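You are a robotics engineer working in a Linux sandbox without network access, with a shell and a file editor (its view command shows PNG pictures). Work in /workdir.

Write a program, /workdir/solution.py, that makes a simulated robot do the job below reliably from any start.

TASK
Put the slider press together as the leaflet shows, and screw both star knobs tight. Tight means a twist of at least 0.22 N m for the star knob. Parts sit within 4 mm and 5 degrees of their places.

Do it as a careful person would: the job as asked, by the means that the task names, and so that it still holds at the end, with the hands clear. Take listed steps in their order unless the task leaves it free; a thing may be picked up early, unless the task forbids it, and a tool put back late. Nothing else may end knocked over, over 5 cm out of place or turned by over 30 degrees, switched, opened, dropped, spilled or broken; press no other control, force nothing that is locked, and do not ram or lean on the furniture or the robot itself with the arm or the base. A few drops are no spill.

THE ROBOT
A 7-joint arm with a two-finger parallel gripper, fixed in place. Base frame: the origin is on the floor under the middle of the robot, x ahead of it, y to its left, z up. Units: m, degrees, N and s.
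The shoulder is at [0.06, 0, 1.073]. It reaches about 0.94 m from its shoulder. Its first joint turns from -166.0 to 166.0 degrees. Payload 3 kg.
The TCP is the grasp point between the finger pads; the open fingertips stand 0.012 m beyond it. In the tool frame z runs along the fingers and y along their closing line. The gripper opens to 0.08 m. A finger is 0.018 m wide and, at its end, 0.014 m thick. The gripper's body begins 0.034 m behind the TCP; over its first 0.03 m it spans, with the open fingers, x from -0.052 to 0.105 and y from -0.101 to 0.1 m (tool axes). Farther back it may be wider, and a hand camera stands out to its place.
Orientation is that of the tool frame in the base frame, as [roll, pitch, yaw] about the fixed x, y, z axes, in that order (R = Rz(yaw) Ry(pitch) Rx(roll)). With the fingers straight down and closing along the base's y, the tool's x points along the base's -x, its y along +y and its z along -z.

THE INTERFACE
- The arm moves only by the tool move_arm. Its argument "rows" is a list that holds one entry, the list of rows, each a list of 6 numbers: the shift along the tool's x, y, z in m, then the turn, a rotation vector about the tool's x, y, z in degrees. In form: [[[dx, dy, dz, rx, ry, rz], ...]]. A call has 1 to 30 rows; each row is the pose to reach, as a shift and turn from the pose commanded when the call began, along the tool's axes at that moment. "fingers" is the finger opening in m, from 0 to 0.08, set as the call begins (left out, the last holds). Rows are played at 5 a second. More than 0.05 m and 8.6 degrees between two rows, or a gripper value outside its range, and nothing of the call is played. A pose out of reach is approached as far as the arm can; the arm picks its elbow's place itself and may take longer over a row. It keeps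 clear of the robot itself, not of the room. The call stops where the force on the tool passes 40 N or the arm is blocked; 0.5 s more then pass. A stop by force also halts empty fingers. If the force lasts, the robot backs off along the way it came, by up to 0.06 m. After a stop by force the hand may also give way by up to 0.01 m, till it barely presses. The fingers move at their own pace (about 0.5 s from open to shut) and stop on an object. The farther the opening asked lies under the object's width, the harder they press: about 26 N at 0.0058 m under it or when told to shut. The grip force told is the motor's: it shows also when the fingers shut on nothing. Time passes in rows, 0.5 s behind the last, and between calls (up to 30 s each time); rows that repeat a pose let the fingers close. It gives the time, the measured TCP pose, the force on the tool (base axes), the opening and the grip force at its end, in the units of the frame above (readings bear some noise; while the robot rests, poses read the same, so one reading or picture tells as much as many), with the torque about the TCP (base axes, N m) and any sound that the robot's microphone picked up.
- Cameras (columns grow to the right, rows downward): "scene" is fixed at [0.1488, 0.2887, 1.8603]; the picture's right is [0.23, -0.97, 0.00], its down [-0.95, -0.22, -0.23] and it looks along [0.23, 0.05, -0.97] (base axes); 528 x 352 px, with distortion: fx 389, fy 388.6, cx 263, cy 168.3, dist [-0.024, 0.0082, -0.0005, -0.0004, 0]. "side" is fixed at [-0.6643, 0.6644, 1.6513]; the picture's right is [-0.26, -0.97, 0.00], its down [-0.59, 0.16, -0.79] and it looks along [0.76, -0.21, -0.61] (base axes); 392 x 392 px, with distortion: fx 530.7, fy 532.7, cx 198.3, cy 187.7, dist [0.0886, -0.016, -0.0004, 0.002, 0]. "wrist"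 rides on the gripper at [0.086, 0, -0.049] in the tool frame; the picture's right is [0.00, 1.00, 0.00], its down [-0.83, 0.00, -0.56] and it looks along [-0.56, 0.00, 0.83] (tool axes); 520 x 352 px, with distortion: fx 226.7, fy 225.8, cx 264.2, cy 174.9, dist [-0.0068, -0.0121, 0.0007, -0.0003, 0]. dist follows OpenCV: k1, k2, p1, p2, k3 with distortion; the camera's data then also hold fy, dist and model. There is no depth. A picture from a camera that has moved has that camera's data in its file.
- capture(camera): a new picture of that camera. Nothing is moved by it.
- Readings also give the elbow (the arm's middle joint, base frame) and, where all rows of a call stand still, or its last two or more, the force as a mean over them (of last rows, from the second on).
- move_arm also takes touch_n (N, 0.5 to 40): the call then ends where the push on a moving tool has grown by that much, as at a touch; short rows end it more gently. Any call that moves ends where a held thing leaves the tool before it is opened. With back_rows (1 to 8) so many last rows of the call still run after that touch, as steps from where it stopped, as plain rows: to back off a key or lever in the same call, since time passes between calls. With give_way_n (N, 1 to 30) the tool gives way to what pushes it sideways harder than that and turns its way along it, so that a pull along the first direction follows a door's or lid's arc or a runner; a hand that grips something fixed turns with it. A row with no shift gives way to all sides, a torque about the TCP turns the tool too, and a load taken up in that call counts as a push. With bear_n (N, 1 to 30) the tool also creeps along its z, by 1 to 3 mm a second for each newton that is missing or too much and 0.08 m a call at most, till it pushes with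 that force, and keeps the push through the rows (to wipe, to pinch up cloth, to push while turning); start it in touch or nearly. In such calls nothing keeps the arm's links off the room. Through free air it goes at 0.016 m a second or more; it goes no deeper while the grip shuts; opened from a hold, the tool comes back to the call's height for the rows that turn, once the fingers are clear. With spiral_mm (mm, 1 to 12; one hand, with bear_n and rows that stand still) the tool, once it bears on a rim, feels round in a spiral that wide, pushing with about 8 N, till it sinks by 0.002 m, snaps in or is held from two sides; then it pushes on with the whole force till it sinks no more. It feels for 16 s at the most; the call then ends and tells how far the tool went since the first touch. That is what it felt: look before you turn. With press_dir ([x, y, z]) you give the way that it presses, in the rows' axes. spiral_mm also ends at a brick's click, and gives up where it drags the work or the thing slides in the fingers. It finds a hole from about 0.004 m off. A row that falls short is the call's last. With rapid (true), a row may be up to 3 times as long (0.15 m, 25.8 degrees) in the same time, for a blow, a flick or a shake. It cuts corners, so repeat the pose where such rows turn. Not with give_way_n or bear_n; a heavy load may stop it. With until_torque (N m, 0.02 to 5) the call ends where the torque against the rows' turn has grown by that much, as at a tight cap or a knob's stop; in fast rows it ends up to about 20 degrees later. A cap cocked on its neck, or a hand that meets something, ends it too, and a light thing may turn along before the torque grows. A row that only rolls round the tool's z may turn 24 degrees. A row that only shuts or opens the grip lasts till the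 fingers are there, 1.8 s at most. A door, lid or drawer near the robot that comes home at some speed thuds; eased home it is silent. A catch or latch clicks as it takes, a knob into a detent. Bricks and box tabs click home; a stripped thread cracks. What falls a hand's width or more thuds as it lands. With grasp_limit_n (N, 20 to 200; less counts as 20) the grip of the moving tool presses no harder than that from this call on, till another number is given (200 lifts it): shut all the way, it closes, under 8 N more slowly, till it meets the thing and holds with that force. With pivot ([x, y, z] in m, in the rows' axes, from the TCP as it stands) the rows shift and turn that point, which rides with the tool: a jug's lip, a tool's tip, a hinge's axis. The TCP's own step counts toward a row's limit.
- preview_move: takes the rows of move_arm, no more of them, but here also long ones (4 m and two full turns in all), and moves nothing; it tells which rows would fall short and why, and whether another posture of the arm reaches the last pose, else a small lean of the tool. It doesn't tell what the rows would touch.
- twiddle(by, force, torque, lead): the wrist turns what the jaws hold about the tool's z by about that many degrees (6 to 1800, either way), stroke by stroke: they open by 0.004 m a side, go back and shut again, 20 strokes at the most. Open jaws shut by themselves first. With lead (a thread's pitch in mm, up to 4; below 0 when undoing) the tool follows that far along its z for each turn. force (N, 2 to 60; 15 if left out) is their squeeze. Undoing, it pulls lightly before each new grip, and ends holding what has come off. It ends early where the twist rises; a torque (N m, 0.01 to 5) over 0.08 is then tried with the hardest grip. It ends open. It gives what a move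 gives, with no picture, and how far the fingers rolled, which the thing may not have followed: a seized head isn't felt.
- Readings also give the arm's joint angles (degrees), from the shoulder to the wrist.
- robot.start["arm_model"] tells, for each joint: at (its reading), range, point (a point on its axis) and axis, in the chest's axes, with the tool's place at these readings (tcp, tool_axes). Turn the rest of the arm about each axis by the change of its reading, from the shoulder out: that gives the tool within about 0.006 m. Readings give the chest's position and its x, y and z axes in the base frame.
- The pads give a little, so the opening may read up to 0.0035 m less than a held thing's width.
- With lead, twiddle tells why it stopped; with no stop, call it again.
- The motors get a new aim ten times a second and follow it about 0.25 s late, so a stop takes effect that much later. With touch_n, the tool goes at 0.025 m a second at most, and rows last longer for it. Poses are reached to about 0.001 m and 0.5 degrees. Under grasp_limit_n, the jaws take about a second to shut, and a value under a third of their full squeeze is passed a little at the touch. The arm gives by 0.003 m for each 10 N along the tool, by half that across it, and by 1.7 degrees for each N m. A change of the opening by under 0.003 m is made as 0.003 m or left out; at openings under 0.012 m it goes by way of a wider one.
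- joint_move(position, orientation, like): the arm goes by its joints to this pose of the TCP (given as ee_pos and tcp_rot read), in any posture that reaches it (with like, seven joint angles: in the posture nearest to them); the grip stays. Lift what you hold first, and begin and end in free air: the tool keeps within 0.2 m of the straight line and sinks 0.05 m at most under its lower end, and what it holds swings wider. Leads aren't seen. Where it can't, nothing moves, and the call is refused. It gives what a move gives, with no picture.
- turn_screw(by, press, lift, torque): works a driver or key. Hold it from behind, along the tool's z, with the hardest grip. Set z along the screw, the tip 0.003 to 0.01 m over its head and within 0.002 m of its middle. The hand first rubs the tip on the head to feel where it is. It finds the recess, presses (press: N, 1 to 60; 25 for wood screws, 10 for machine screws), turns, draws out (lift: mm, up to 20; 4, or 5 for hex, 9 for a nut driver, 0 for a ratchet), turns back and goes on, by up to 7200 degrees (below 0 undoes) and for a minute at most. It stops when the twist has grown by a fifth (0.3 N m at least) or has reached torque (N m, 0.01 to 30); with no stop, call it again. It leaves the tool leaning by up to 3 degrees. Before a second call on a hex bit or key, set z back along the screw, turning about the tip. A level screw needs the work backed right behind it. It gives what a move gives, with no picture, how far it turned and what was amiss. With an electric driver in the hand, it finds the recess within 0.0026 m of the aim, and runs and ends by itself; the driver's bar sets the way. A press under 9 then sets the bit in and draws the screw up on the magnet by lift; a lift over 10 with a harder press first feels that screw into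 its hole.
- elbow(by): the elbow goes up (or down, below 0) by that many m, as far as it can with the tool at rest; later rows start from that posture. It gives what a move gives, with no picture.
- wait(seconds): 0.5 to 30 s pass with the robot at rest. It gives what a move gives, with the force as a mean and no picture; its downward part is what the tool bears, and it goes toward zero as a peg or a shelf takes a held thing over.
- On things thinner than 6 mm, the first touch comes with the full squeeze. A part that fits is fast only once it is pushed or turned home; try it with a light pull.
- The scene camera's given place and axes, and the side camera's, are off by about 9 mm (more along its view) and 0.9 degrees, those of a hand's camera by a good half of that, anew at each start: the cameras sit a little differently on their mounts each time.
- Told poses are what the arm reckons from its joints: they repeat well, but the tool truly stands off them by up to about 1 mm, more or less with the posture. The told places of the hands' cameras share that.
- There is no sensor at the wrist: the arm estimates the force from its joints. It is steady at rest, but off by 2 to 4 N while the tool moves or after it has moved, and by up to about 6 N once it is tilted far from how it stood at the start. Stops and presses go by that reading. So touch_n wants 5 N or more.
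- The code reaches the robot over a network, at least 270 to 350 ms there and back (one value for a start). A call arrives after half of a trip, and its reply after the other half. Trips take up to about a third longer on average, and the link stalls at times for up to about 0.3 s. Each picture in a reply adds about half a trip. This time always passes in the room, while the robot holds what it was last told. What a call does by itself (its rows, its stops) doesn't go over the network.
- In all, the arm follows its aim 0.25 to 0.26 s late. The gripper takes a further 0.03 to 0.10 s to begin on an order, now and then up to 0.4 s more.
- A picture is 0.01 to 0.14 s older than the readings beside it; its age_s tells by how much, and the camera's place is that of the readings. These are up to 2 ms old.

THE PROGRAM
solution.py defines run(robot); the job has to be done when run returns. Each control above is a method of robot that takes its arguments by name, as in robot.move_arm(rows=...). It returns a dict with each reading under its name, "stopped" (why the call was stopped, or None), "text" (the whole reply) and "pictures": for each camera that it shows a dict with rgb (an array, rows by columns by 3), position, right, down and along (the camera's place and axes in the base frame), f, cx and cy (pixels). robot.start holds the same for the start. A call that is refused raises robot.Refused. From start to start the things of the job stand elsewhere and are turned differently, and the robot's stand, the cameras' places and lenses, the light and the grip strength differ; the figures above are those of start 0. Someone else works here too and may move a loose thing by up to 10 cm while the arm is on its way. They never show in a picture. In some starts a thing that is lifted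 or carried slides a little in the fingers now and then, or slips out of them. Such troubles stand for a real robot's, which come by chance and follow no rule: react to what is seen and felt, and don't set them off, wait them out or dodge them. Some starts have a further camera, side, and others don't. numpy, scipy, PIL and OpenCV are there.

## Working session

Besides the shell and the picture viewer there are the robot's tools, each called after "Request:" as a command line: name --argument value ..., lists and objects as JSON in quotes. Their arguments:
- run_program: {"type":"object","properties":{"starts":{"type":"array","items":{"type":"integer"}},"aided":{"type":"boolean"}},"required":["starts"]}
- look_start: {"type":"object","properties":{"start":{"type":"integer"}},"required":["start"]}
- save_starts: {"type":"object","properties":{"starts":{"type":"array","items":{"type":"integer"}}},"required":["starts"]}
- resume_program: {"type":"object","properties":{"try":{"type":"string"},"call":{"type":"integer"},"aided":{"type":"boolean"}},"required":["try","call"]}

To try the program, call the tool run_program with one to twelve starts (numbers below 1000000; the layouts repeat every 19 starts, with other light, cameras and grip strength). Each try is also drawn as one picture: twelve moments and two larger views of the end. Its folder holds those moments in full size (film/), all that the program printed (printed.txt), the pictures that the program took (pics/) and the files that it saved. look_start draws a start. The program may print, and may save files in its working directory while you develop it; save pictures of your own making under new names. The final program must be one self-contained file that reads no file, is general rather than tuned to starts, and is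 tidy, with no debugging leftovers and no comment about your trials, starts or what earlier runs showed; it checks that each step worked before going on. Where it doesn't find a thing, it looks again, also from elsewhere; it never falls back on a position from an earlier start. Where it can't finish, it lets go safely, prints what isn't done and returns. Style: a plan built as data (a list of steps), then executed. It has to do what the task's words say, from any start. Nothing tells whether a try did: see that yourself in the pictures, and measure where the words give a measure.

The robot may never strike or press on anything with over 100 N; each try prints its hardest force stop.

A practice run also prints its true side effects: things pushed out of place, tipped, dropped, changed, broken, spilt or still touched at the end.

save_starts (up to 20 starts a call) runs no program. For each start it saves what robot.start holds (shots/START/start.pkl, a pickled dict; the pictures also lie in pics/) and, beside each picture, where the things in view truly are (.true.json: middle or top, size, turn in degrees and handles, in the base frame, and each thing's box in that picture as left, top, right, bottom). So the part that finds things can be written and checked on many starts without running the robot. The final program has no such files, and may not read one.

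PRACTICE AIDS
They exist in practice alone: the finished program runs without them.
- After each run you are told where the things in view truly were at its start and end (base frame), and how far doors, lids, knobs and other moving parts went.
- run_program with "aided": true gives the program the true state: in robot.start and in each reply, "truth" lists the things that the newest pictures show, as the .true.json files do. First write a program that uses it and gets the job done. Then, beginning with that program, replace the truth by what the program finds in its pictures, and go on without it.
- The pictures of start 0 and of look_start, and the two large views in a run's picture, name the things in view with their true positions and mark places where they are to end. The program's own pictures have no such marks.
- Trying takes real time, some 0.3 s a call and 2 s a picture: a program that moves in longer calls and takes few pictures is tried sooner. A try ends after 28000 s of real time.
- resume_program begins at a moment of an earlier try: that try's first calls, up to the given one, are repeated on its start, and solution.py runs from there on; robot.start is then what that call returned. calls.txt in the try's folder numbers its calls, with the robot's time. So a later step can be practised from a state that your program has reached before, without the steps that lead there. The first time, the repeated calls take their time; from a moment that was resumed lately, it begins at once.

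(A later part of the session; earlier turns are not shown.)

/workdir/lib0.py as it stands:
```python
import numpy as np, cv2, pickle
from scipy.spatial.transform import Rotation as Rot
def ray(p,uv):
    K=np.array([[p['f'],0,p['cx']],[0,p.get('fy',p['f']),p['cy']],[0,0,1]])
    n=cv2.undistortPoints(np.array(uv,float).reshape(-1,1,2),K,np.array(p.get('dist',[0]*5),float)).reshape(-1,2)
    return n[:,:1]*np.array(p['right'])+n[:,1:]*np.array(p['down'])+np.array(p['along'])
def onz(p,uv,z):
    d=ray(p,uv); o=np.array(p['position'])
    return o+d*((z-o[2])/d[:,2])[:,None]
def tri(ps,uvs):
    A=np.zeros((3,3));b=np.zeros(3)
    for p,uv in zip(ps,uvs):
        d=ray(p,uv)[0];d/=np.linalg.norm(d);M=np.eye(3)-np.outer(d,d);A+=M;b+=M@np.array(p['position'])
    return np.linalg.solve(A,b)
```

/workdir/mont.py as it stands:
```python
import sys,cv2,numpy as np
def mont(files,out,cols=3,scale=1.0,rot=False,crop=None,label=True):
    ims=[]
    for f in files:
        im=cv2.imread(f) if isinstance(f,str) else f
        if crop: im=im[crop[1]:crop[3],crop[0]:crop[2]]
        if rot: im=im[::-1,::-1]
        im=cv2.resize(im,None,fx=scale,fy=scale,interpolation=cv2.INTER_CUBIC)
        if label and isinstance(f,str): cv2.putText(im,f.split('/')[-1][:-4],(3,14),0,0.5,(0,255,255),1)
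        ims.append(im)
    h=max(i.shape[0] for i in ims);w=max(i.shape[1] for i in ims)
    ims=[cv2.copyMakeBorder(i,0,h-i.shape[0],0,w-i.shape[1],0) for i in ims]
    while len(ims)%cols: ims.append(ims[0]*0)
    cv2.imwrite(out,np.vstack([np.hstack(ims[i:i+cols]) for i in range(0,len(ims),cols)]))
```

```bash
cd /workdir; cat > geo.py <<'EOF'
from lib0 import *
from scipy.optimize import least_squares
from scipy.ndimage import map_coordinates,gaussian_filter
from mont import mont
np.set_printoptions(precision=2,suppress=True,linewidth=170)
def load(f):
    L=pickle.load(open(f,'rb'))
    for l in L:
        p=l['pic']
        l['c1']=p['position'];l['R1']=Rot.from_matrix(np.array([p['right'],p['down'],p['along']]).T).as_matrix()
        l['im']=gaussian_filter(p['rgb'].astype(float),(0.5,0.5,0))
    return L
K=np.array([[226.7,0,264.2],[0,225.8,174.9],[0,0,1]]);D=[-0.0068,-0.0121,0.0007,-0.0003]
def proj(P,c,R):
    q=(P-c)@R; x,y=q[:,0]/q[:,2],q[:,1]/q[:,2]; r2=x*x+y*y; k=1+D[0]*r2+D[1]*r2*r2
    return np.c_[K[0,0]*(x*k+2*D[2]*x*y+D[3]*(r2+2*x*x))+K[0,2],K[1,1]*(y*k+D[2]*(r2+2*y*y)+2*D[3]*x*y)+K[1,2]]
def cam(l,h):
    R=l['R1']; return l['c1']+R@h[:3],R@Rot.from_rotvec(h[3:]).as_matrix()
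def search(im,uv,n,w):
    s=np.arange(-w-1,w+1.01,0.5); t=n[:,::-1]*[1,-1]
    prof=0
    for a in (-1,0,1):
        pts=uv[:,None]+s[None,:,None]*n[:,None]+a*t[:,None]
        prof=prof+np.stack([map_coordinates(im[...,c],[pts[...,1],pts[...,0]],order=1,mode='nearest') for c in range(3)],-1)/3
    g=np.linalg.norm(prof[:,2:]-prof[:,:-2],axis=-1); s=s[1:-1]
    k0=g.argmax(1);k=np.clip(k0,1,len(s)-2);i=np.arange(len(g));a,b,c=g[i,k-1],g[i,k],g[i,k+1]
    return s[k]+0.5*np.clip((a-c)/(2*(a-2*b+c)-1e-9),-1,1),b*(k==k0)
def circ(x,y,z,r,n=60):
    a=np.arange(n)*2*np.pi/n
    return np.c_[x+r*np.cos(a),y+r*np.sin(a),np.full(n,z)],np.c_[-np.sin(a),np.cos(a),0*a]
def sil(x,y,z0,r0,z1,r1,c,n=10):
    d=c[:2]-[x,y];a=np.arctan2(d[1],d[0]);t=np.linspace(0,1,n);P=[];T=[]
    for sg in(1,-1):
        k=(r1-r0)/(z1-z0)
        b=a+sg*np.arccos(np.clip((r0+k*(c[2]-z0))/np.linalg.norm(d),-1,1));r=r0+t*(r1-r0)
        P.append(np.c_[x+r*np.cos(b),y+r*np.sin(b),z0+t*(z1-z0)]);T.append(np.tile([k*np.cos(b),k*np.sin(b),1],(n,1)))
    return np.vstack(P),np.vstack(T)
def draw(l,h,Ps,centre,half=60,S=6,gain=1.6):
    c,R=cam(l,h);u0=np.round(proj(np.array([centre]),c,R)[0]).astype(int)-half
    M=np.array([[S,0,-u0[0]*S],[0,S,-u0[1]*S]],float)
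    im=cv2.warpAffine(l['pic']['rgb'][...,::-1],M,(2*half*S,)*2,flags=cv2.INTER_CUBIC)
    im=(255*(im/255.)**(1/gain)).astype(np.uint8)
    for P in Ps:
        for u in proj(P,c,R): cv2.circle(im,tuple(int(v) for v in (u-u0)*S*16),16,(0,255,0),-1,cv2.LINE_AA,4)
    return im[::-1,::-1].copy()
EOF
cat > g1.py <<'EOF'
from geo import *
import json
L=load('runs/004_start0/log.pkl');h=pickle.load(open('x0.pkl','rb'))[6:]
T=json.load(open('shots/0/pics/000_scene.true.json'))['things']
objs=[(t['name'],np.array(t['centre'][:2]+[t['foot_top_z'][1]])+[-.0008,.0007,0]) for t in T if t['name'] in('floor disc','mould ring')]
x=np.r_[h,np.concatenate([o[1] for o in objs]),0.0255,0.03]
for w in (4,3,2,1.5,1.5,1.5):
    obs=[]
    for li,l in enumerate(L[:22]):
        c,R=cam(l,x[:6])
        for k,(nm,_) in enumerate(objs):
            o=x[6+3*k:9+3*k];P,Tn=circ(*o,x[-2] if 'disc' in nm else x[-1]);q=(P-c)@R
            if q[:,2].min()<0.05 or (np.abs(q[:,:2]/q[:,2:])>[1.1,.75]).any(): continue
            uv=proj(P,c,R)
            if uv[:,1].max()>250 or np.linalg.norm(o-c)>0.3: continue
            t=proj(P+Tn*1e-4,c,R)-uv;t/=np.linalg.norm(t,axis=1)[:,None];n=t[:,::-1]*[1,-1]
            d,g=search(l['im'],uv,n,w);obs.append((li,k,uv+d[:,None]*n,n,g>6))
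    def res(x):
        C=[cam(l,x[:6]) for l in L[:22]]
        return np.concatenate([(((proj(circ(*x[6+3*k:9+3*k],x[-2] if 'disc' in objs[k][0] else x[-1])[0],*C[li])-u)*n).sum(1))[m] for li,k,u,n,m in obs])
    r=least_squares(res,x,loss='cauchy',f_scale=0.1+w*0.15,x_scale=1e-3);x=r.x
print(len(obs),x[:3]*1000,np.degrees(x[3:6]),x[-2:]*1000,np.median(np.abs(r.fun)))
for k,o in enumerate(objs): print(o[0],(x[6+3*k:9+3*k]-o[1])*1000,x[8+3*k])
pickle.dump(x[:6],open('h0.pkl','wb'))
ims=[]
for li,k in ((13,2),(15,2),(16,3),(18,3)):
    o=x[6+3*k:9+3*k]
    if k==2: Ps=[circ(*o,x[-2])[0],circ(*(o-[0,0,.012]),.026)[0]]
    else: Ps=[circ(*o,x[-1])[0],circ(*o,.027)[0],circ(*(o-[0,0,.038]),.03)[0],circ(*(o-[0,0,.038]),.027)[0]]
    ims.append(draw(L[li],x[:6],Ps,o-[0,0,.01]))
mont(ims,'v/a.png',2)
EOF
python3 g1.py
```

```text
16 [ 2.49 -0.33  6.62] [ 0.37  0.26 -0.59] [25.89 28.63] 0.19751191704855664
floor disc [-126262.58  -21048.43  129039.58] 129.79158006020094
mould ring [ 93074.56 -17086.09 -66749.93] -65.96793167499386
floor disc [ 0.85  0.15 -0.82] 0.7551786169655089
mould ring [0.15 1.36 0.6 ] 0.7825974978295487
floor disc [ 0.26 -0.11 -1.26] 0.7547357818458837
mould ring [233757.91 316978.02 188809.24] 189.5912448165662
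floor disc [74.36 18.21 13.66] 0.7696561761126578
mould ring [ 1.22 -4.8   4.3 ] 0.7862964136204537
```

View /workdir/v/a.png

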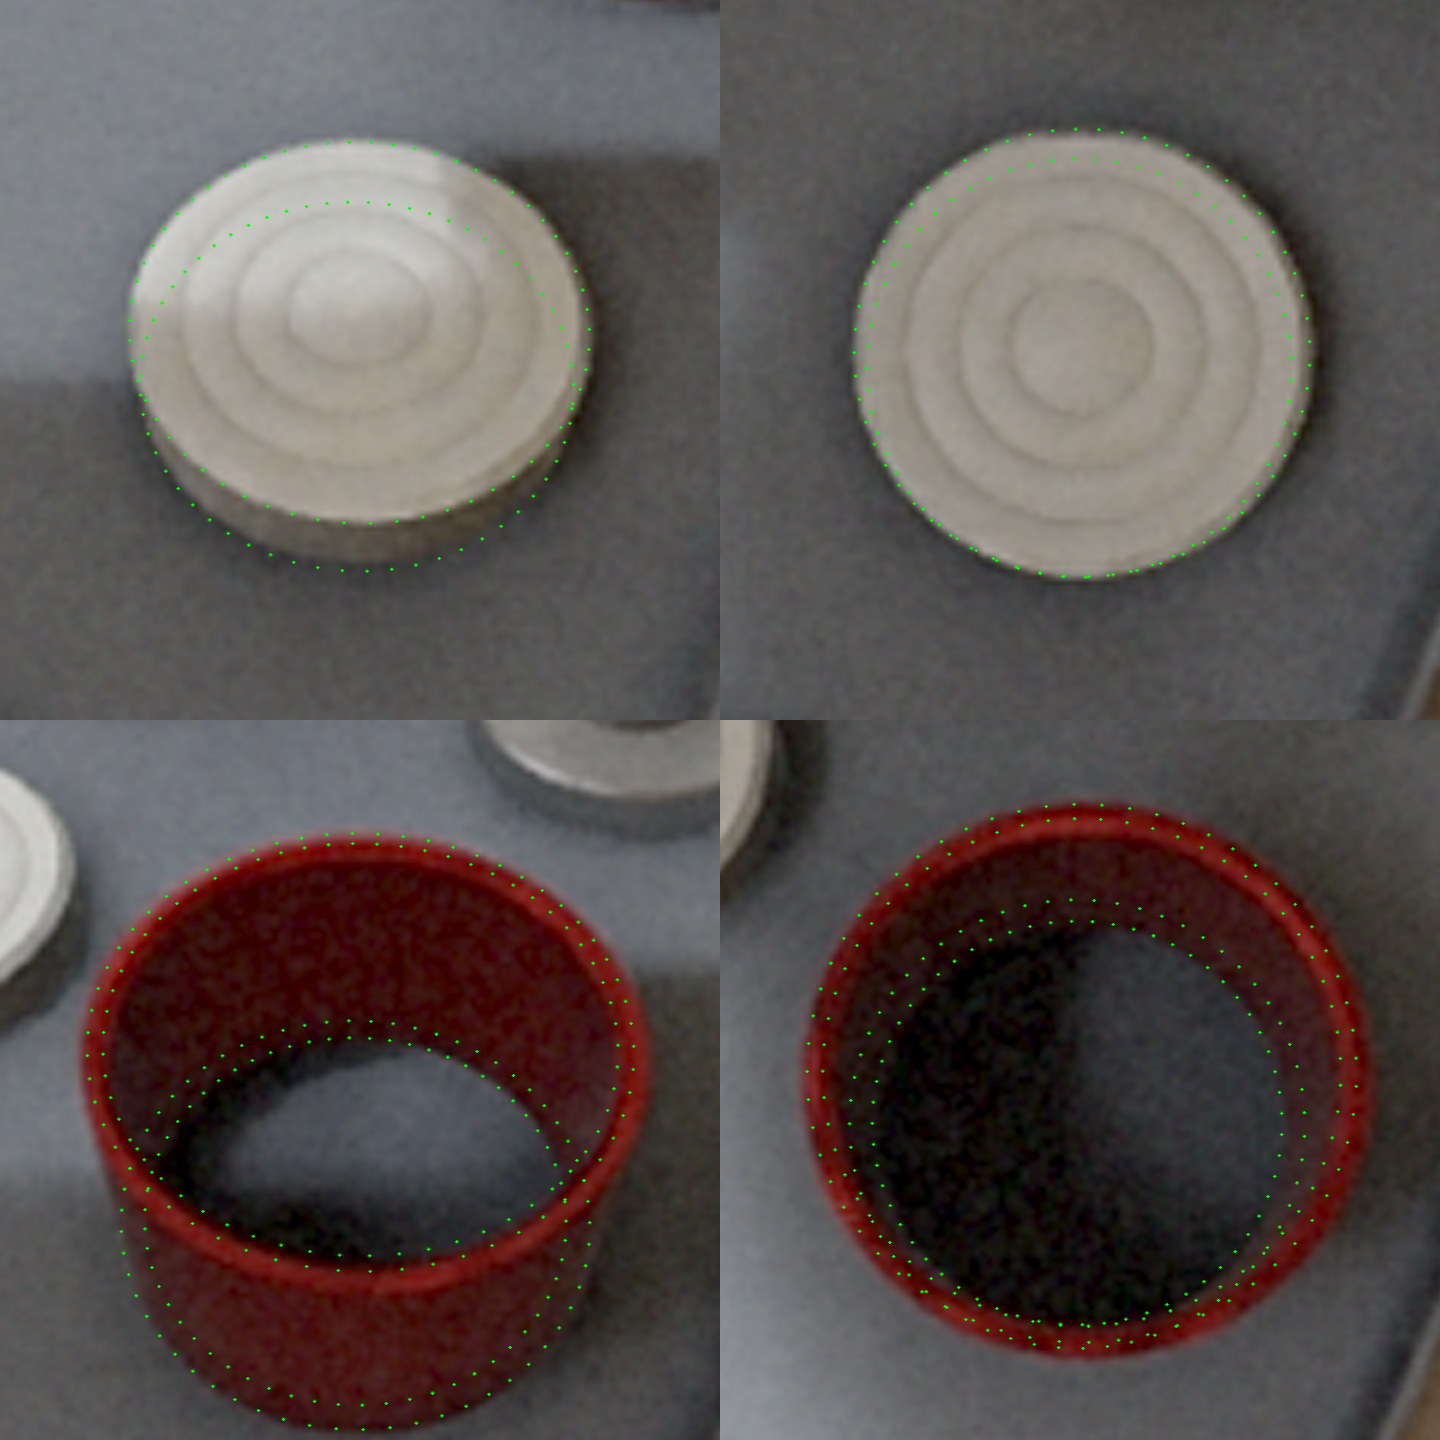

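```bash
cd /workdir; cat > g2.py <<'EOF'
from geo import *
L=load('runs/004_start0/log.pkl');h=np.r_[np.array([2.5,-.55,6.55])*1e-3,np.radians([.36,.31,-.51])]
pickle.dump(h,open('h0.pkl','wb'))
def fit(model,x,views,ws=(4,3,2,1.5,1.5),thr=4):
    x=np.array(x,float);x0=x.copy()
    C=[cam(L[i],h) for i in views]
    for w in ws:
        obs=[]
        for i,(c,R) in zip(views,C):
            P,Tn=model(x,c);uv=proj(P,c,R)
            t=proj(P+Tn*1e-4,c,R)-uv;t/=np.linalg.norm(t,axis=1)[:,None];n=t[:,::-1]*[1,-1]
            d,g=search(L[i]['im'],uv,n,w);obs.append((uv+d[:,None]*n,n,(g>thr)&(uv[:,1]<258)&(uv[:,1]>3)&(uv[:,0]>3)&(uv[:,0]<516)))
        res=lambda x:np.concatenate([(((proj(model(x,c)[0],c,R)-u)*n).sum(1))[m] for (c,R),(u,n,m) in zip(C,obs)]+[(x-x0)*20])
        r=least_squares(res,x,loss='cauchy',f_scale=0.1+w*0.15,x_scale=1e-3);x=r.x
    return x,np.median(np.abs(r.fun))
cat=lambda *a:(np.vstack([i[0] for i in a]),np.vstack([i[1] for i in a]))
if __name__=='__main__':
    yaw=np.radians(-140.1);B=np.array([.4957,.3854]);Rz=np.array([[np.cos(yaw),-np.sin(yaw)],[np.sin(yaw),np.cos(yaw)]])
    ims=[]
    for sx in(1,-1):
        p=B+Rz@[sx*.104,0]
        m=lambda x,c:cat(sil(x[0],x[1],.765,x[2],.815,x[2],c),sil(x[0],x[1],.828,x[3],.843,x[3],c,6))
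        x,e=fit(m,[*p,.005,.004],range(13),(6,4,3,2,1.5));print('post',Rz.T@(x[:2]-B)*1000,x*1000,e)
        for i in((0,8) if sx==1 else (3,8)):
            ims.append(draw(L[i],h,[m(x,cam(L[i],h)[0])[0],circ(*x[:2],.847,.003,12)[0],circ(*x[:2],.824,.005,12)[0],circ(*x[:2],.756,.005,12)[0]],[*x[:2],.81],50,5))
        for sy in(1,-1):
            p=B+Rz@[sx*.045,sy*.045]
            x,e=fit(lambda x,c:circ(*x,20),[*p,.759,.004],range(13));print('peg',Rz.T@(x[:2]-B)*1000,x*1000,e)
    for i in(8,3): ims.append(draw(L[i],h,[circ(*x,12)[0],circ(*x[:2],.756,.005,12)[0]],x[:3],12,20))
    mont(ims,'v/a.png',3)
EOF
python3 g2.py
```

```text
post [103.49   0.25] [416.46 318.82   4.84   4.04] 0.30921875641736
peg [43.7 43.2] [489.89 324.23 763.05   5.  ] 0.3487771256127483
peg [ 43.91 -42.57] [434.71 389.9  760.64   5.31] 0.3877477928747544
post [-103.28    0.5 ] [575.25 451.26   4.6    0.  ] 0.34959817555444633
peg [-44.13  43.22] [557.28 380.55 762.69   4.92] 0.33181475759432033
peg [-43.98 -42.54] [502.16 446.24 762.01   5.18] 0.363186817059429
```

View /workdir/v/a.png

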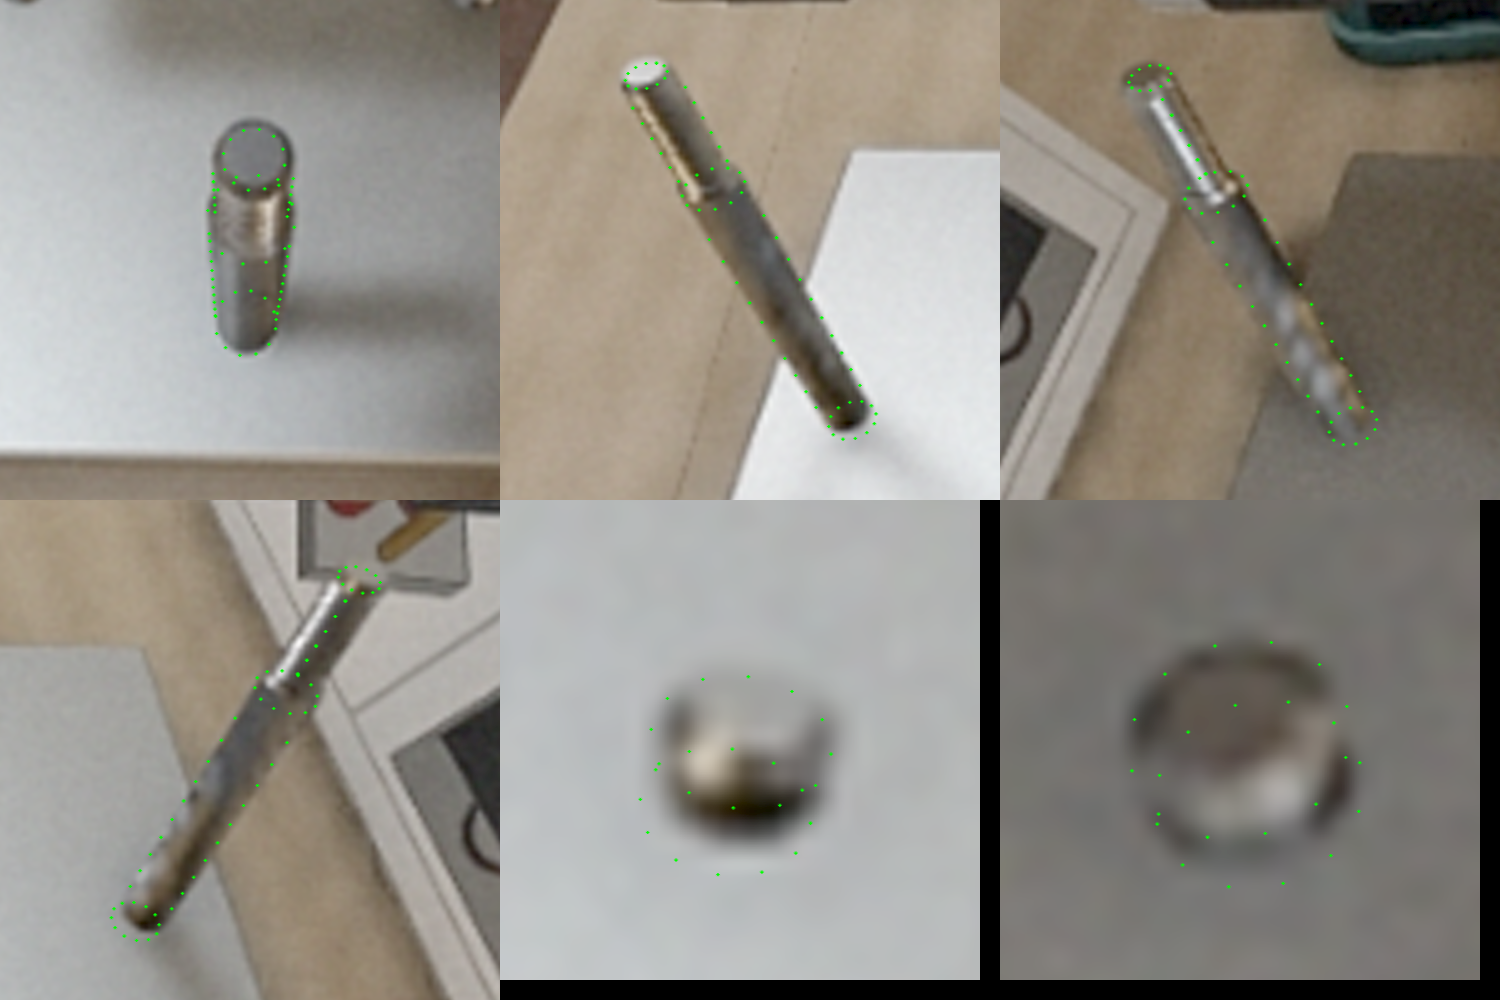

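```bash
cd /workdir; cat > g3.py <<'EOF'
from g2 import *
ims=[]
# sleeve
x,e=fit(lambda x,c:cat(circ(*x[:4],30),sil(x[0],x[1],.75,x[3],.80,x[3],c)),[.5802,.0937,.806,.0105],[22,23,24,25,26,27]);print('sleeve',x*1000,e)
x2,e=fit(lambda x,c:circ(*x,20),[*x[:3],.006],[27,24],(2,1.5,1.5));print('sleeve hole',x2*1000,e)
for i in (25,27): ims.append(draw(L[i],h,[circ(*x,30)[0],circ(*x[:3],.007,20)[0],circ(*x[:2],.804,.0055,20)[0],circ(*x[:2],.744,.0105,20)[0]],[*x[:2],.785],45,6,2.0))
# punch
x,e=fit(lambda x,c:cat(circ(*x[:4],60),circ(x[0],x[1],x[4],x[5],30),sil(x[0],x[1],.765,x[6],.785,x[6],c),sil(x[0],x[1],.798,x[7],.805,x[7],c,5)),[.6002,.1837,.752,.026,.790,.012,.012,.006],[28,29,30]);print('punch',x*1000,e)
for i in (28,30): ims.append(draw(L[i],h,[circ(*x[:4])[0],circ(*x[:2],.744,.026)[0],circ(*x[:2],x[4],x[5],30)[0],circ(*x[:2],x[2],x[5],30)[0],circ(*x[:2],.806,.006,16)[0],circ(*x[:2],x[4],.006,16)[0],circ(*x[:2],.813,.003,12)[0]],[*x[:2],.775],45,6,2.0))
# knob
p=tri([dict(L[i]['pic'],position=cam(L[i],h)[0],right=cam(L[i],h)[1][:,0],down=cam(L[i],h)[1][:,1],along=cam(L[i],h)[1][:,2]) for i in(22,23,24)],[[370-216/2.5-.5,280-218/2.5-.5],[370-(737-525)/2.5-.5,280-288/2.5-.5],[370-(1270-1050)/2.5-.5,280-215/2.5-.5]])
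x,e=fit(lambda x,c:circ(*x,20),[*p,.004],[22,23,24,25,26,27]);print('knob hole',x*1000,e)
k=x.copy()
for i in (22,24): ims.append(draw(L[i],h,[circ(*x,12)[0],circ(*x[:3],.017,40)[0],circ(*x[:3],.014,40)[0],circ(*x[:2],.744,.010,20)[0]],[*x[:2],.76],30,9,2.0))
mont(ims,'v/a.png',3)
def star(x,c,n=72):
    a=np.arange(n)*2*np.pi/n;f=lambda a:(x[3]+x[4]*np.cos(6*(a-x[5]*100))+x[6]*np.cos(12*(a-x[5]*100)))[:,None]*np.c_[np.cos(a),np.sin(a),0*a]
    return x[:3]+f(a),(f(a+1e-3)-f(a))*1e5
best=min((fit(star,[*k[:3],.0155,.0015,a/100,0],[24,27,23,26]) for a in(0,.26,.52,.78)),key=lambda r:r[1]);print('star',best[0]*1000,best[1])
# plate
def plate(x,c):
    R=Rot.from_euler('z',x[3]*10).as_matrix();o=x[:3];out=[]
    for sx in(1,-1):
        out.append(circ(*(o+R@[sx*x[4],0,0]),x[5],16))
        for sy in(1,-1): out.append(circ(*(o+R@[sx*x[6],sy*x[7],0]),x[8],16))
    C=np.array([[1,1,0],[-1,1,0],[-1,-1,0],[1,-1,0],[1,1,0]])*[x[9],x[10],0];t=np.linspace(.04,.96,24)[:,None]
    out.append((np.vstack([C[i]+t*(C[i+1]-C[i]) for i in range(4)])@R.T+o,np.repeat(np.diff(C,axis=0),24,0)@R.T))
    return cat(*out)
x,e=fit(plate,[.7492,.2347,.752,np.radians(-42)/10,.1035,.006,.044,.043,.007,.119,.058],[31,32,33],thr=2.5);print('plate',x*1000,np.degrees(x[3]*10),e)
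y,e=fit(lambda y,c:cat(sil(y[0],y[1],.756,y[2],.768,y[2],c),sil(y[0],y[1],.778,y[3],.784,y[3],c,5)),[*x[:2],.011,.014],[31,32],thr=2.5);print('handle',y*1000,e)
ims=[draw(L[i],h,[plate(x,0)[0],circ(*x[:3],y[2],24)[0],circ(*x[:2],.79,.012,24)[0],circ(*x[:2],.785,y[3],24)[0],circ(*x[:2],.775,y[3],24)[0]],x[:3],130,3,2.4) for i in(31,33)]
mont(ims,'v/b.png',2)
EOF
python3 g3.py
```

```text
sleeve [580.45  93.25 806.69  10.35] 0.33600358427151084
sleeve hole [580.31  93.73 806.09   5.79] 0.24045228193229246
punch [600.54 183.5  753.52  25.45 789.4   11.98  11.88   5.94] 0.18065225557549444
knob hole [536.13 110.25 767.23   4.32] 0.20521818537894443
star [536.3  110.25 767.22  16.28  -1.36   1.81   0.01] 0.28187231225831677
plate [749.88 234.63 755.19 -72.96 103.64   5.89  43.92  42.87   7.18 118.44  57.66] -41.80488128530651 0.24527347580061776
handle [749.88 234.74  12.05  14.49] 0.1240826574582298
```

View /workdir/v/a.png

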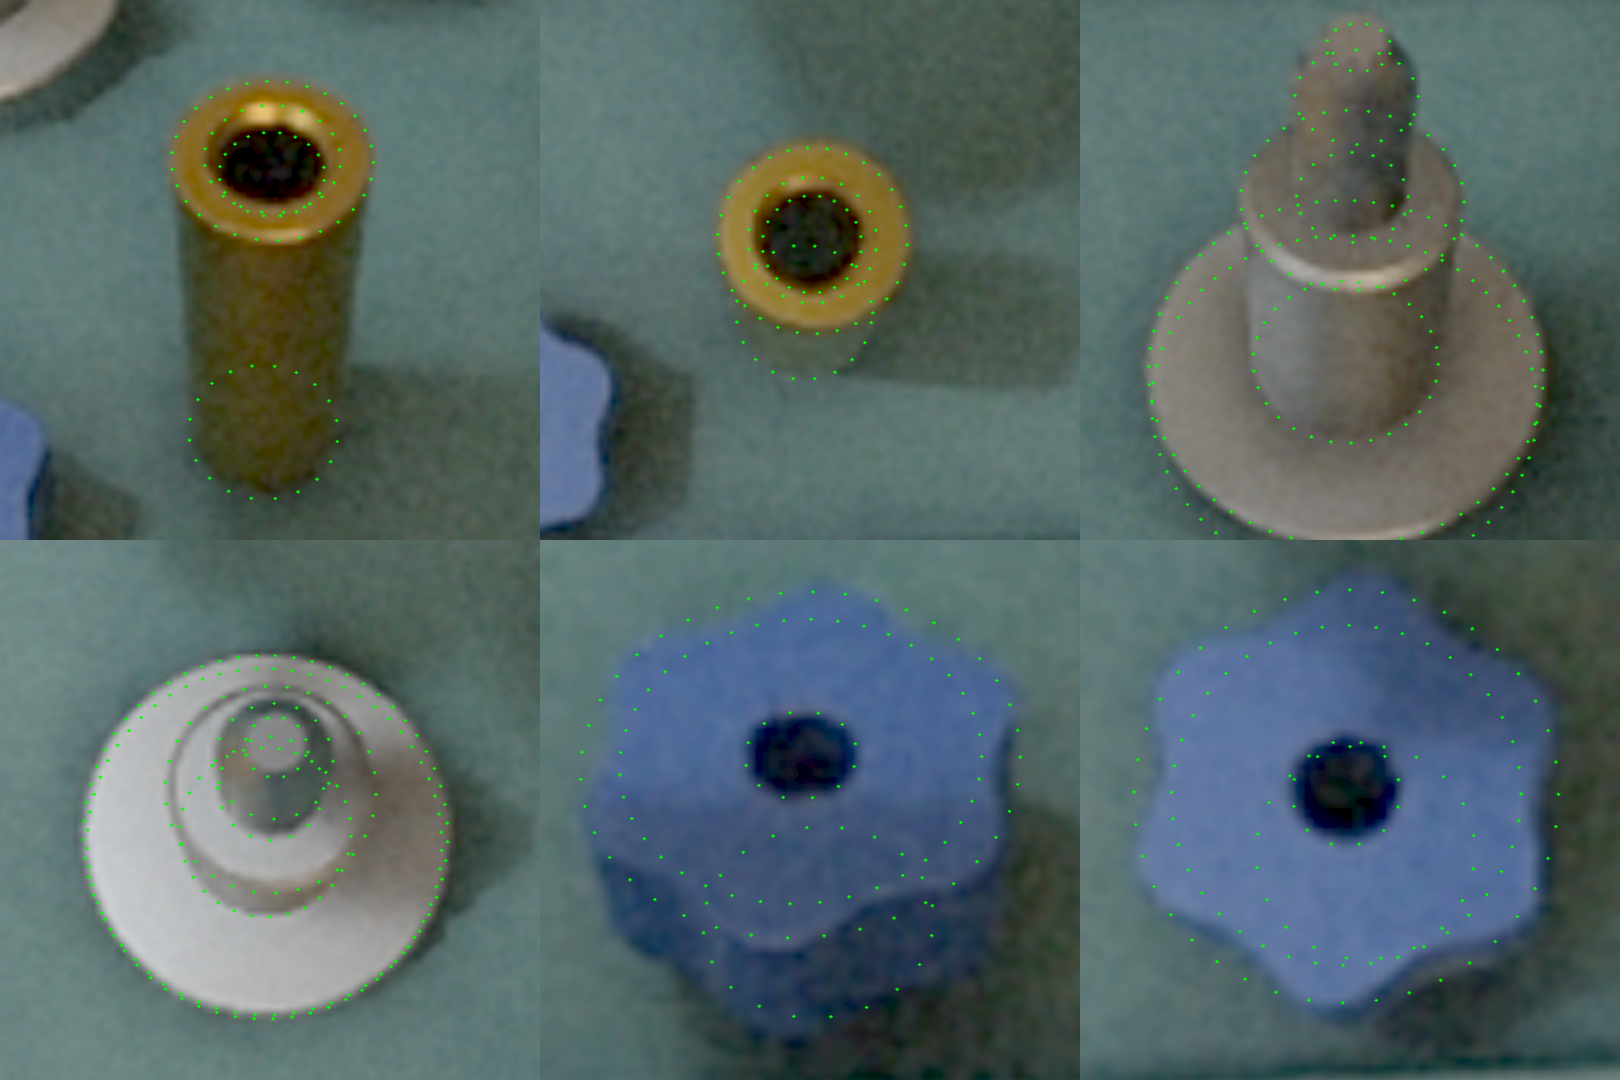

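View /workdir/v/b.png

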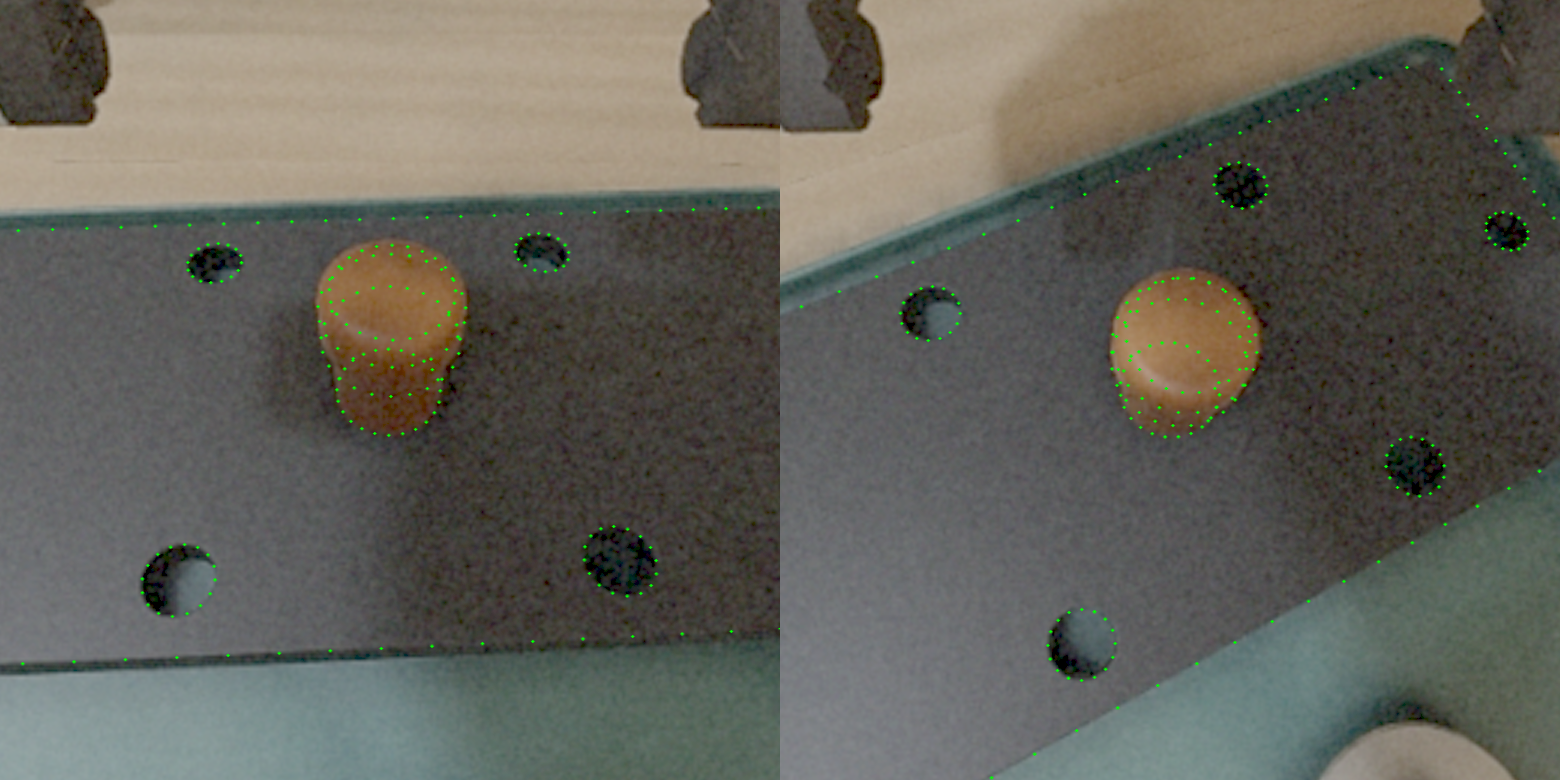

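```bash
cd /workdir; cat > mot.py <<'EOF'
import numpy as np, cv2, pickle, time
from scipy.spatial.transform import Rotation as Rot
np.set_printoptions(precision=4,suppress=True,linewidth=170)
def down(az,tilt=0):
    return Rot.from_euler('z',az,degrees=True)*Rot.from_euler('y',-tilt,degrees=True)*Rot.from_euler('xyz',[180,0,180],degrees=True)
class Arm:
    def __init__(s,robot):
        s.r=robot; s.last=robot.start; s.log=[]
    def pose(s):
        return np.array(s.last['ee_pos']),Rot.from_euler('xyz',s.last['tcp_rot'],degrees=True)
    def az(s):
        p,R=s.pose();v=-R.apply([1,0,0]);return s.wrap(np.degrees(np.arctan2(v[1],v[0])),p)
    def wrap(s,az,p):
        m=np.degrees(np.arctan2(p[1],p[0]-.06))+45; return (az-m+180)%360-180+m
    def go(s,p,az,step=0.04,tilt=0,**kw):
        az=s.wrap(az,p)
        a0=s.az();p0,_=s.pose()
        if abs(az-a0)>150:
            s.go((p0+p)/2,(az+a0)/2,step,tilt,**kw)
        p0,R0=s.pose();R=down(az,tilt)
        d=R0.inv().apply(np.array(p)-p0); w=np.degrees((R0.inv()*R).as_rotvec())
        n=int(min(30,max(1,np.ceil(np.linalg.norm(d)/step),np.ceil(np.linalg.norm(w)/8))))
        rows=[list(np.r_[d,w]*k/n) for k in range(1,n+1)]
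        s.last=s.r.move_arm(rows=[rows],**kw)
        return s.last
    def fine(s,p,az,tol=0.0003,v=False):
        for i in range(4):
            s.go(p,az)
            e=s.pose()[0]-p
            if v: print('  fine',e*1000,np.degrees((s.pose()[1]*down(az).inv()).as_rotvec()))
            if np.linalg.norm(e[:2])<tol: break
    def rel(s,dz,n=1,**kw):
        s.last=s.r.move_arm(rows=[[[0,0,dz*k/n,0,0,0] for k in range(1,n+1)]],**kw); return s.last
    def grip(s,w,**kw):
        s.last=s.r.move_arm(rows=[[[0]*6]*2],fingers=w,**kw); return s.last
    def say(s,tag,ref=None):
        l=s.last;print(tag,'t',l['time'],(np.array(l['ee_pos'])-(0 if ref is None else ref))*1000,l['tcp_rot'],'F',l['contact_force'],'T',l['ft_torque'],'w',l['grip_width'],l['gripper_force'],l['stopped'] or '',{k:v for k,v in l.items() if k not in KNOWN} or '')
    def shot(s,tag,cam='wrist'):
        c=s.r.capture(camera=cam);l=s.last
        s.log.append(dict(tag=tag,ee=l['ee_pos'],rot=l['tcp_rot'],j=l['joint angles'],w=l['grip_width'],pic=c['pictures'][cam]))
        pickle.dump(s.log,open('log.pkl','wb'))
KNOWN=['stopped', 'text', 'time', 'ee_pos', 'tcp_rot', 'contact_force', 'ft_torque', 'grip_width', 'gripper_force', 'joint angles', 'elbow', "joints allow a turn about the tool's z of", 'chest position', 'chest axes', 'pictures','truth']
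B=np.array([.49655,.38465]);YAW=-140.1
def onbase(x,y,z): return np.r_[B+Rot.from_euler('z',YAW,degrees=True).apply([x,y,0])[:2],z]
def pegaz(sx,sy): return YAW+np.degrees(np.arctan2(-sy*43,sx*59.6))
def pick(a,x,y,z,az,w,tag):
    p=a.pose()[0];a.go([p[0],p[1],0.93],a.az())
    a.go([x,y,0.93],az,fingers=w);a.fine(np.array([x,y,z+0.06]),az);a.shot(tag+'_hover')
    a.go([x,y,z],az,step=0.02);a.say(tag+' down',[x,y,z]);a.grip(0);a.say(tag+' shut',[x,y,z]);a.shot(tag+'_shut')
    a.go([x,y,0.93],az,step=0.03);a.say(tag+' up');a.shot(tag+'_up')
EOF
cat mot.py > solution.py; cat >> solution.py <<'EOF'
def run(robot):
    a=Arm(robot)
    a.go([0.42,0.3,1.0],40)
    print(a.last['joint angles']);a.last=robot.elbow(by=0.2);print(a.last['text'])
    a.go([0.3,0.42,0.9],-30);a.shot('hand','side');a.shot('hand','scene')
    a.go([0.3,0.42,0.9],60);a.shot('hand','side')
    pick(a,.2358,.4788,.7578,60,0.068,'disc')
    az=pegaz(-1,1);P=onbase(-.044,.043,0.772);print(az,P)
    a.go(P+[0,0,.158],az);a.fine(P+[0,0,.03],az,v=True);a.shot('disc_over')
    ty=down(az).apply([0,1,0]);tx=down(az).apply([1,0,0])
    for d in (0*ty,.001*ty,.002*ty,.003*ty,-.002*ty,.002*tx,-.002*tx,.005*ty):
        a.fine(P+d+[0,0,.012],az,v=d@d==0);a.say('over %s'%(d*1000),P)
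        a.rel(0.02,10,touch_n=8);a.say(' touch',P)
        a.last=robot.wait(seconds=0.5);a.say(' wait',P)
        a.rel(-0.012,2)
    d=.003*ty
    a.fine(P+d+[0,0,.008],az)
    a.last=robot.move_arm(rows=[[[0]*6]*5],bear_n=10,spiral_mm=5);a.say('spiral',P);print(a.last['text'])
    a.shot('disc_set')
    a.grip(0.062);a.say('open',P);a.rel(-0.06,3);a.say('up',P);a.shot('disc_done')
EOF
```

```text
(no output)
```

Request:
run_program --starts '[0]' --aided true

```text
start 0: the program ran to its end; ended at 131 s after 88 calls; force stops 0; side effects: none; picture: runs/005_start0/film.png
truly, at the start (base frame, m): press base middle [0.497, 0.385, 0.793], turned -140.0 degrees; floor disc middle [0.072, 0.673, 0.746], turned 72.0 degrees; mould ring middle [0.19, 0.668, 0.763], turned -45.0 degrees; patty punch middle [0.38, 0.623, 0.778], turned -45.0 degrees; floor disc middle [0.235, 0.479, 0.75], turned -45.0 degrees; mould ring middle [0.308, 0.551, 0.763], turned -45.0 degrees; patty punch middle [0.601, 0.183, 0.778], turned -117.0 degrees; floor disc middle [0.261, 0.619, 0.75], turned 19.0 degrees; mould ring middle [0.262, 0.74, 0.763], turned -45.0 degrees; patty punch middle [0.675, 0.15, 0.778], turned -42.0 degrees; floor disc middle [0.141, 0.594, 0.75], turned 69.0 degrees; mould ring middle [0.321, 0.682, 0.763], turned -45.0 degrees; patty punch middle [0.752, 0.092, 0.778], turned -28.0 degrees; pressure plate middle [0.75, 0.234, 0.767], turned -42.0 degrees; spacer sleeve middle [0.581, 0.093, 0.775], turned -121.0 degrees; spacer sleeve middle [0.717, 0.016, 0.775], turned 100.0 degrees
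truly, at the end (base frame, m): press base middle [0.496, 0.383, 0.793], turned -141.0 degrees; floor disc middle [0.072, 0.673, 0.746], turned 72.0 degrees; mould ring middle [0.19, 0.667, 0.763], turned -45.0 degrees; patty punch middle [0.38, 0.623, 0.778], turned -45.0 degrees; floor disc middle [0.556, 0.377, 0.764], turned -29.0 degrees; mould ring middle [0.308, 0.55, 0.763], turned -45.0 degrees; patty punch middle [0.601, 0.183, 0.778], turned -117.0 degrees; floor disc middle [0.261, 0.618, 0.75], turned 19.0 degrees; mould ring middle [0.262, 0.74, 0.763], turned -45.0 degrees; floor disc middle [0.142, 0.593, 0.75], turned 70.0 degrees; mould ring middle [0.321, 0.681, 0.763], turned -45.0 degrees; patty punch middle [0.752, 0.092, 0.778], turned -28.0 degrees; pressure plate middle [0.75, 0.234, 0.767], turned -42.0 degrees; spacer sleeve middle [0.581, 0.093, 0.775], turned -121.0 degrees; spacer sleeve middle [0.717, 0.016, 0.775], turned 100.0 degrees; star knob middle [0.537, 0.11, 0.755], turned 130.0 degrees
03] w 0.0502 26.2  {'mean force': [-1.31, 4.64, 0.59]}
over [0.4937 1.9381 0.    ] t 91.9 [ 0.4124  1.9143 11.6   ] [179.9, -0.2, -104.4] F [1.1, 0.9, -0.3] T [-0.2, 0.21, 0.04] w 0.0502 26.5  
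 touch t 94.2 [1.0124 1.4143 2.8   ] [-180.0, -0.1, -104.4] F [-1.0, 0.6, 1.6] T [-0.2, 0.14, 0.0] w 0.0502 25.9 stopped in row 8: the force on the tool changed by as much as was asked; the commanded pose now lies on the row's line, as far along as the tool got {'stopped in row 8': "the force on the tool changed by as much as was asked; the commanded pose now lies on the row's line, as far along as the tool got"}
 wait t 95.6 [0.9124 1.3143 2.7   ] [-180.0, -0.1, -104.4] F [-0.5, 1.0, 0.2] T [-0.17, 0.13, 0.0] w 0.0502 26.1  {'mean force': [-0.57, 1.01, 0.27]}
over [-4.8453  1.2342  0.    ] t 100.9 [-4.8876  0.7143 12.7   ] [179.8, 0.4, -104.4] F [-0.1, -0.3, -0.2] T [0.25, -0.02, 0.12] w 0.0502 26.0  
 touch t 103.0 [-4.9876  1.4143  5.3   ] [179.8, 0.3, -104.4] F [-0.4, -1.3, 2.5] T [0.19, 0.14, 0.07] w 0.0502 26.1 stopped in row 6: the force on the tool changed by as much as was asked; the commanded pose now lies on the row's line, as far along as the tool got {'stopped in row 6': "the force on the tool changed by as much as was asked; the commanded pose now lies on the row's line, as far along as the tool got"}
 wait t 104.2 [-4.8876  1.4143  5.3   ] [179.8, 0.4, -104.4] F [-0.2, -1.2, 1.8] T [0.19, 0.13, 0.07] w 0.0502 26.3  {'mean force': [-0.25, -1.14, 1.9]}
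spiral t 126.7 [-1.2876 -3.2857 -1.2   ] [179.8, 0.4, -104.4] F [2.7, 10.6, 6.4] T [0.1, -0.34, 0.16] w 0.0502 26.0  {'mean force': [-0.43, 1.1, 7.21], 'the tool went since the first touch': [-0.0003, -0.003, -0.0004]}
time: 126.7
ee_pos: [0.5566, 0.3766, 0.7708]
tcp_rot: [179.8, 0.4, -104.4]
contact_force: [2.7, 10.6, 6.4]
mean force: [-0.43, 1.1, 7.21]
ft_torque: [0.1, -0.34, 0.16]
grip_width: 0.0502
gripper_force: 26.0
joint angles: [13.3, 43.3, 23.9, 107.9, -28.5, 34.5, -20.4]
elbow: [0.3171, 0.0949, 1.2509]
joints allow a turn about the tool's z of: [190.0, -210.0]
the tool went since the first touch: [-0.0003, -0.003, -0.0004]
chest position: [0.0002, 0.0002, 1.073]
chest axes: [[1.0, 0.0, 0.0], [0.0, 1.0, -0.0002], [0.0, 0.0002, 1.0]]
open t 128.9 [-1.2876 -3.5857 -1.2   ] [179.8, 0.4, -104.3] F [-0.4, 1.2, -0.5] T [-0.01, -0.05, 0.08] w 0.0622 0.1  {'mean force': [-0.53, 1.42, -0.22]}
up t 130.3 [-2.9876 -8.0857 52.8   ] [179.4, 0.2, -104.9] F [1.8, 1.8, 0.3] T [-0.05, 0.29, -0.03] w 0.0622 0.2
```

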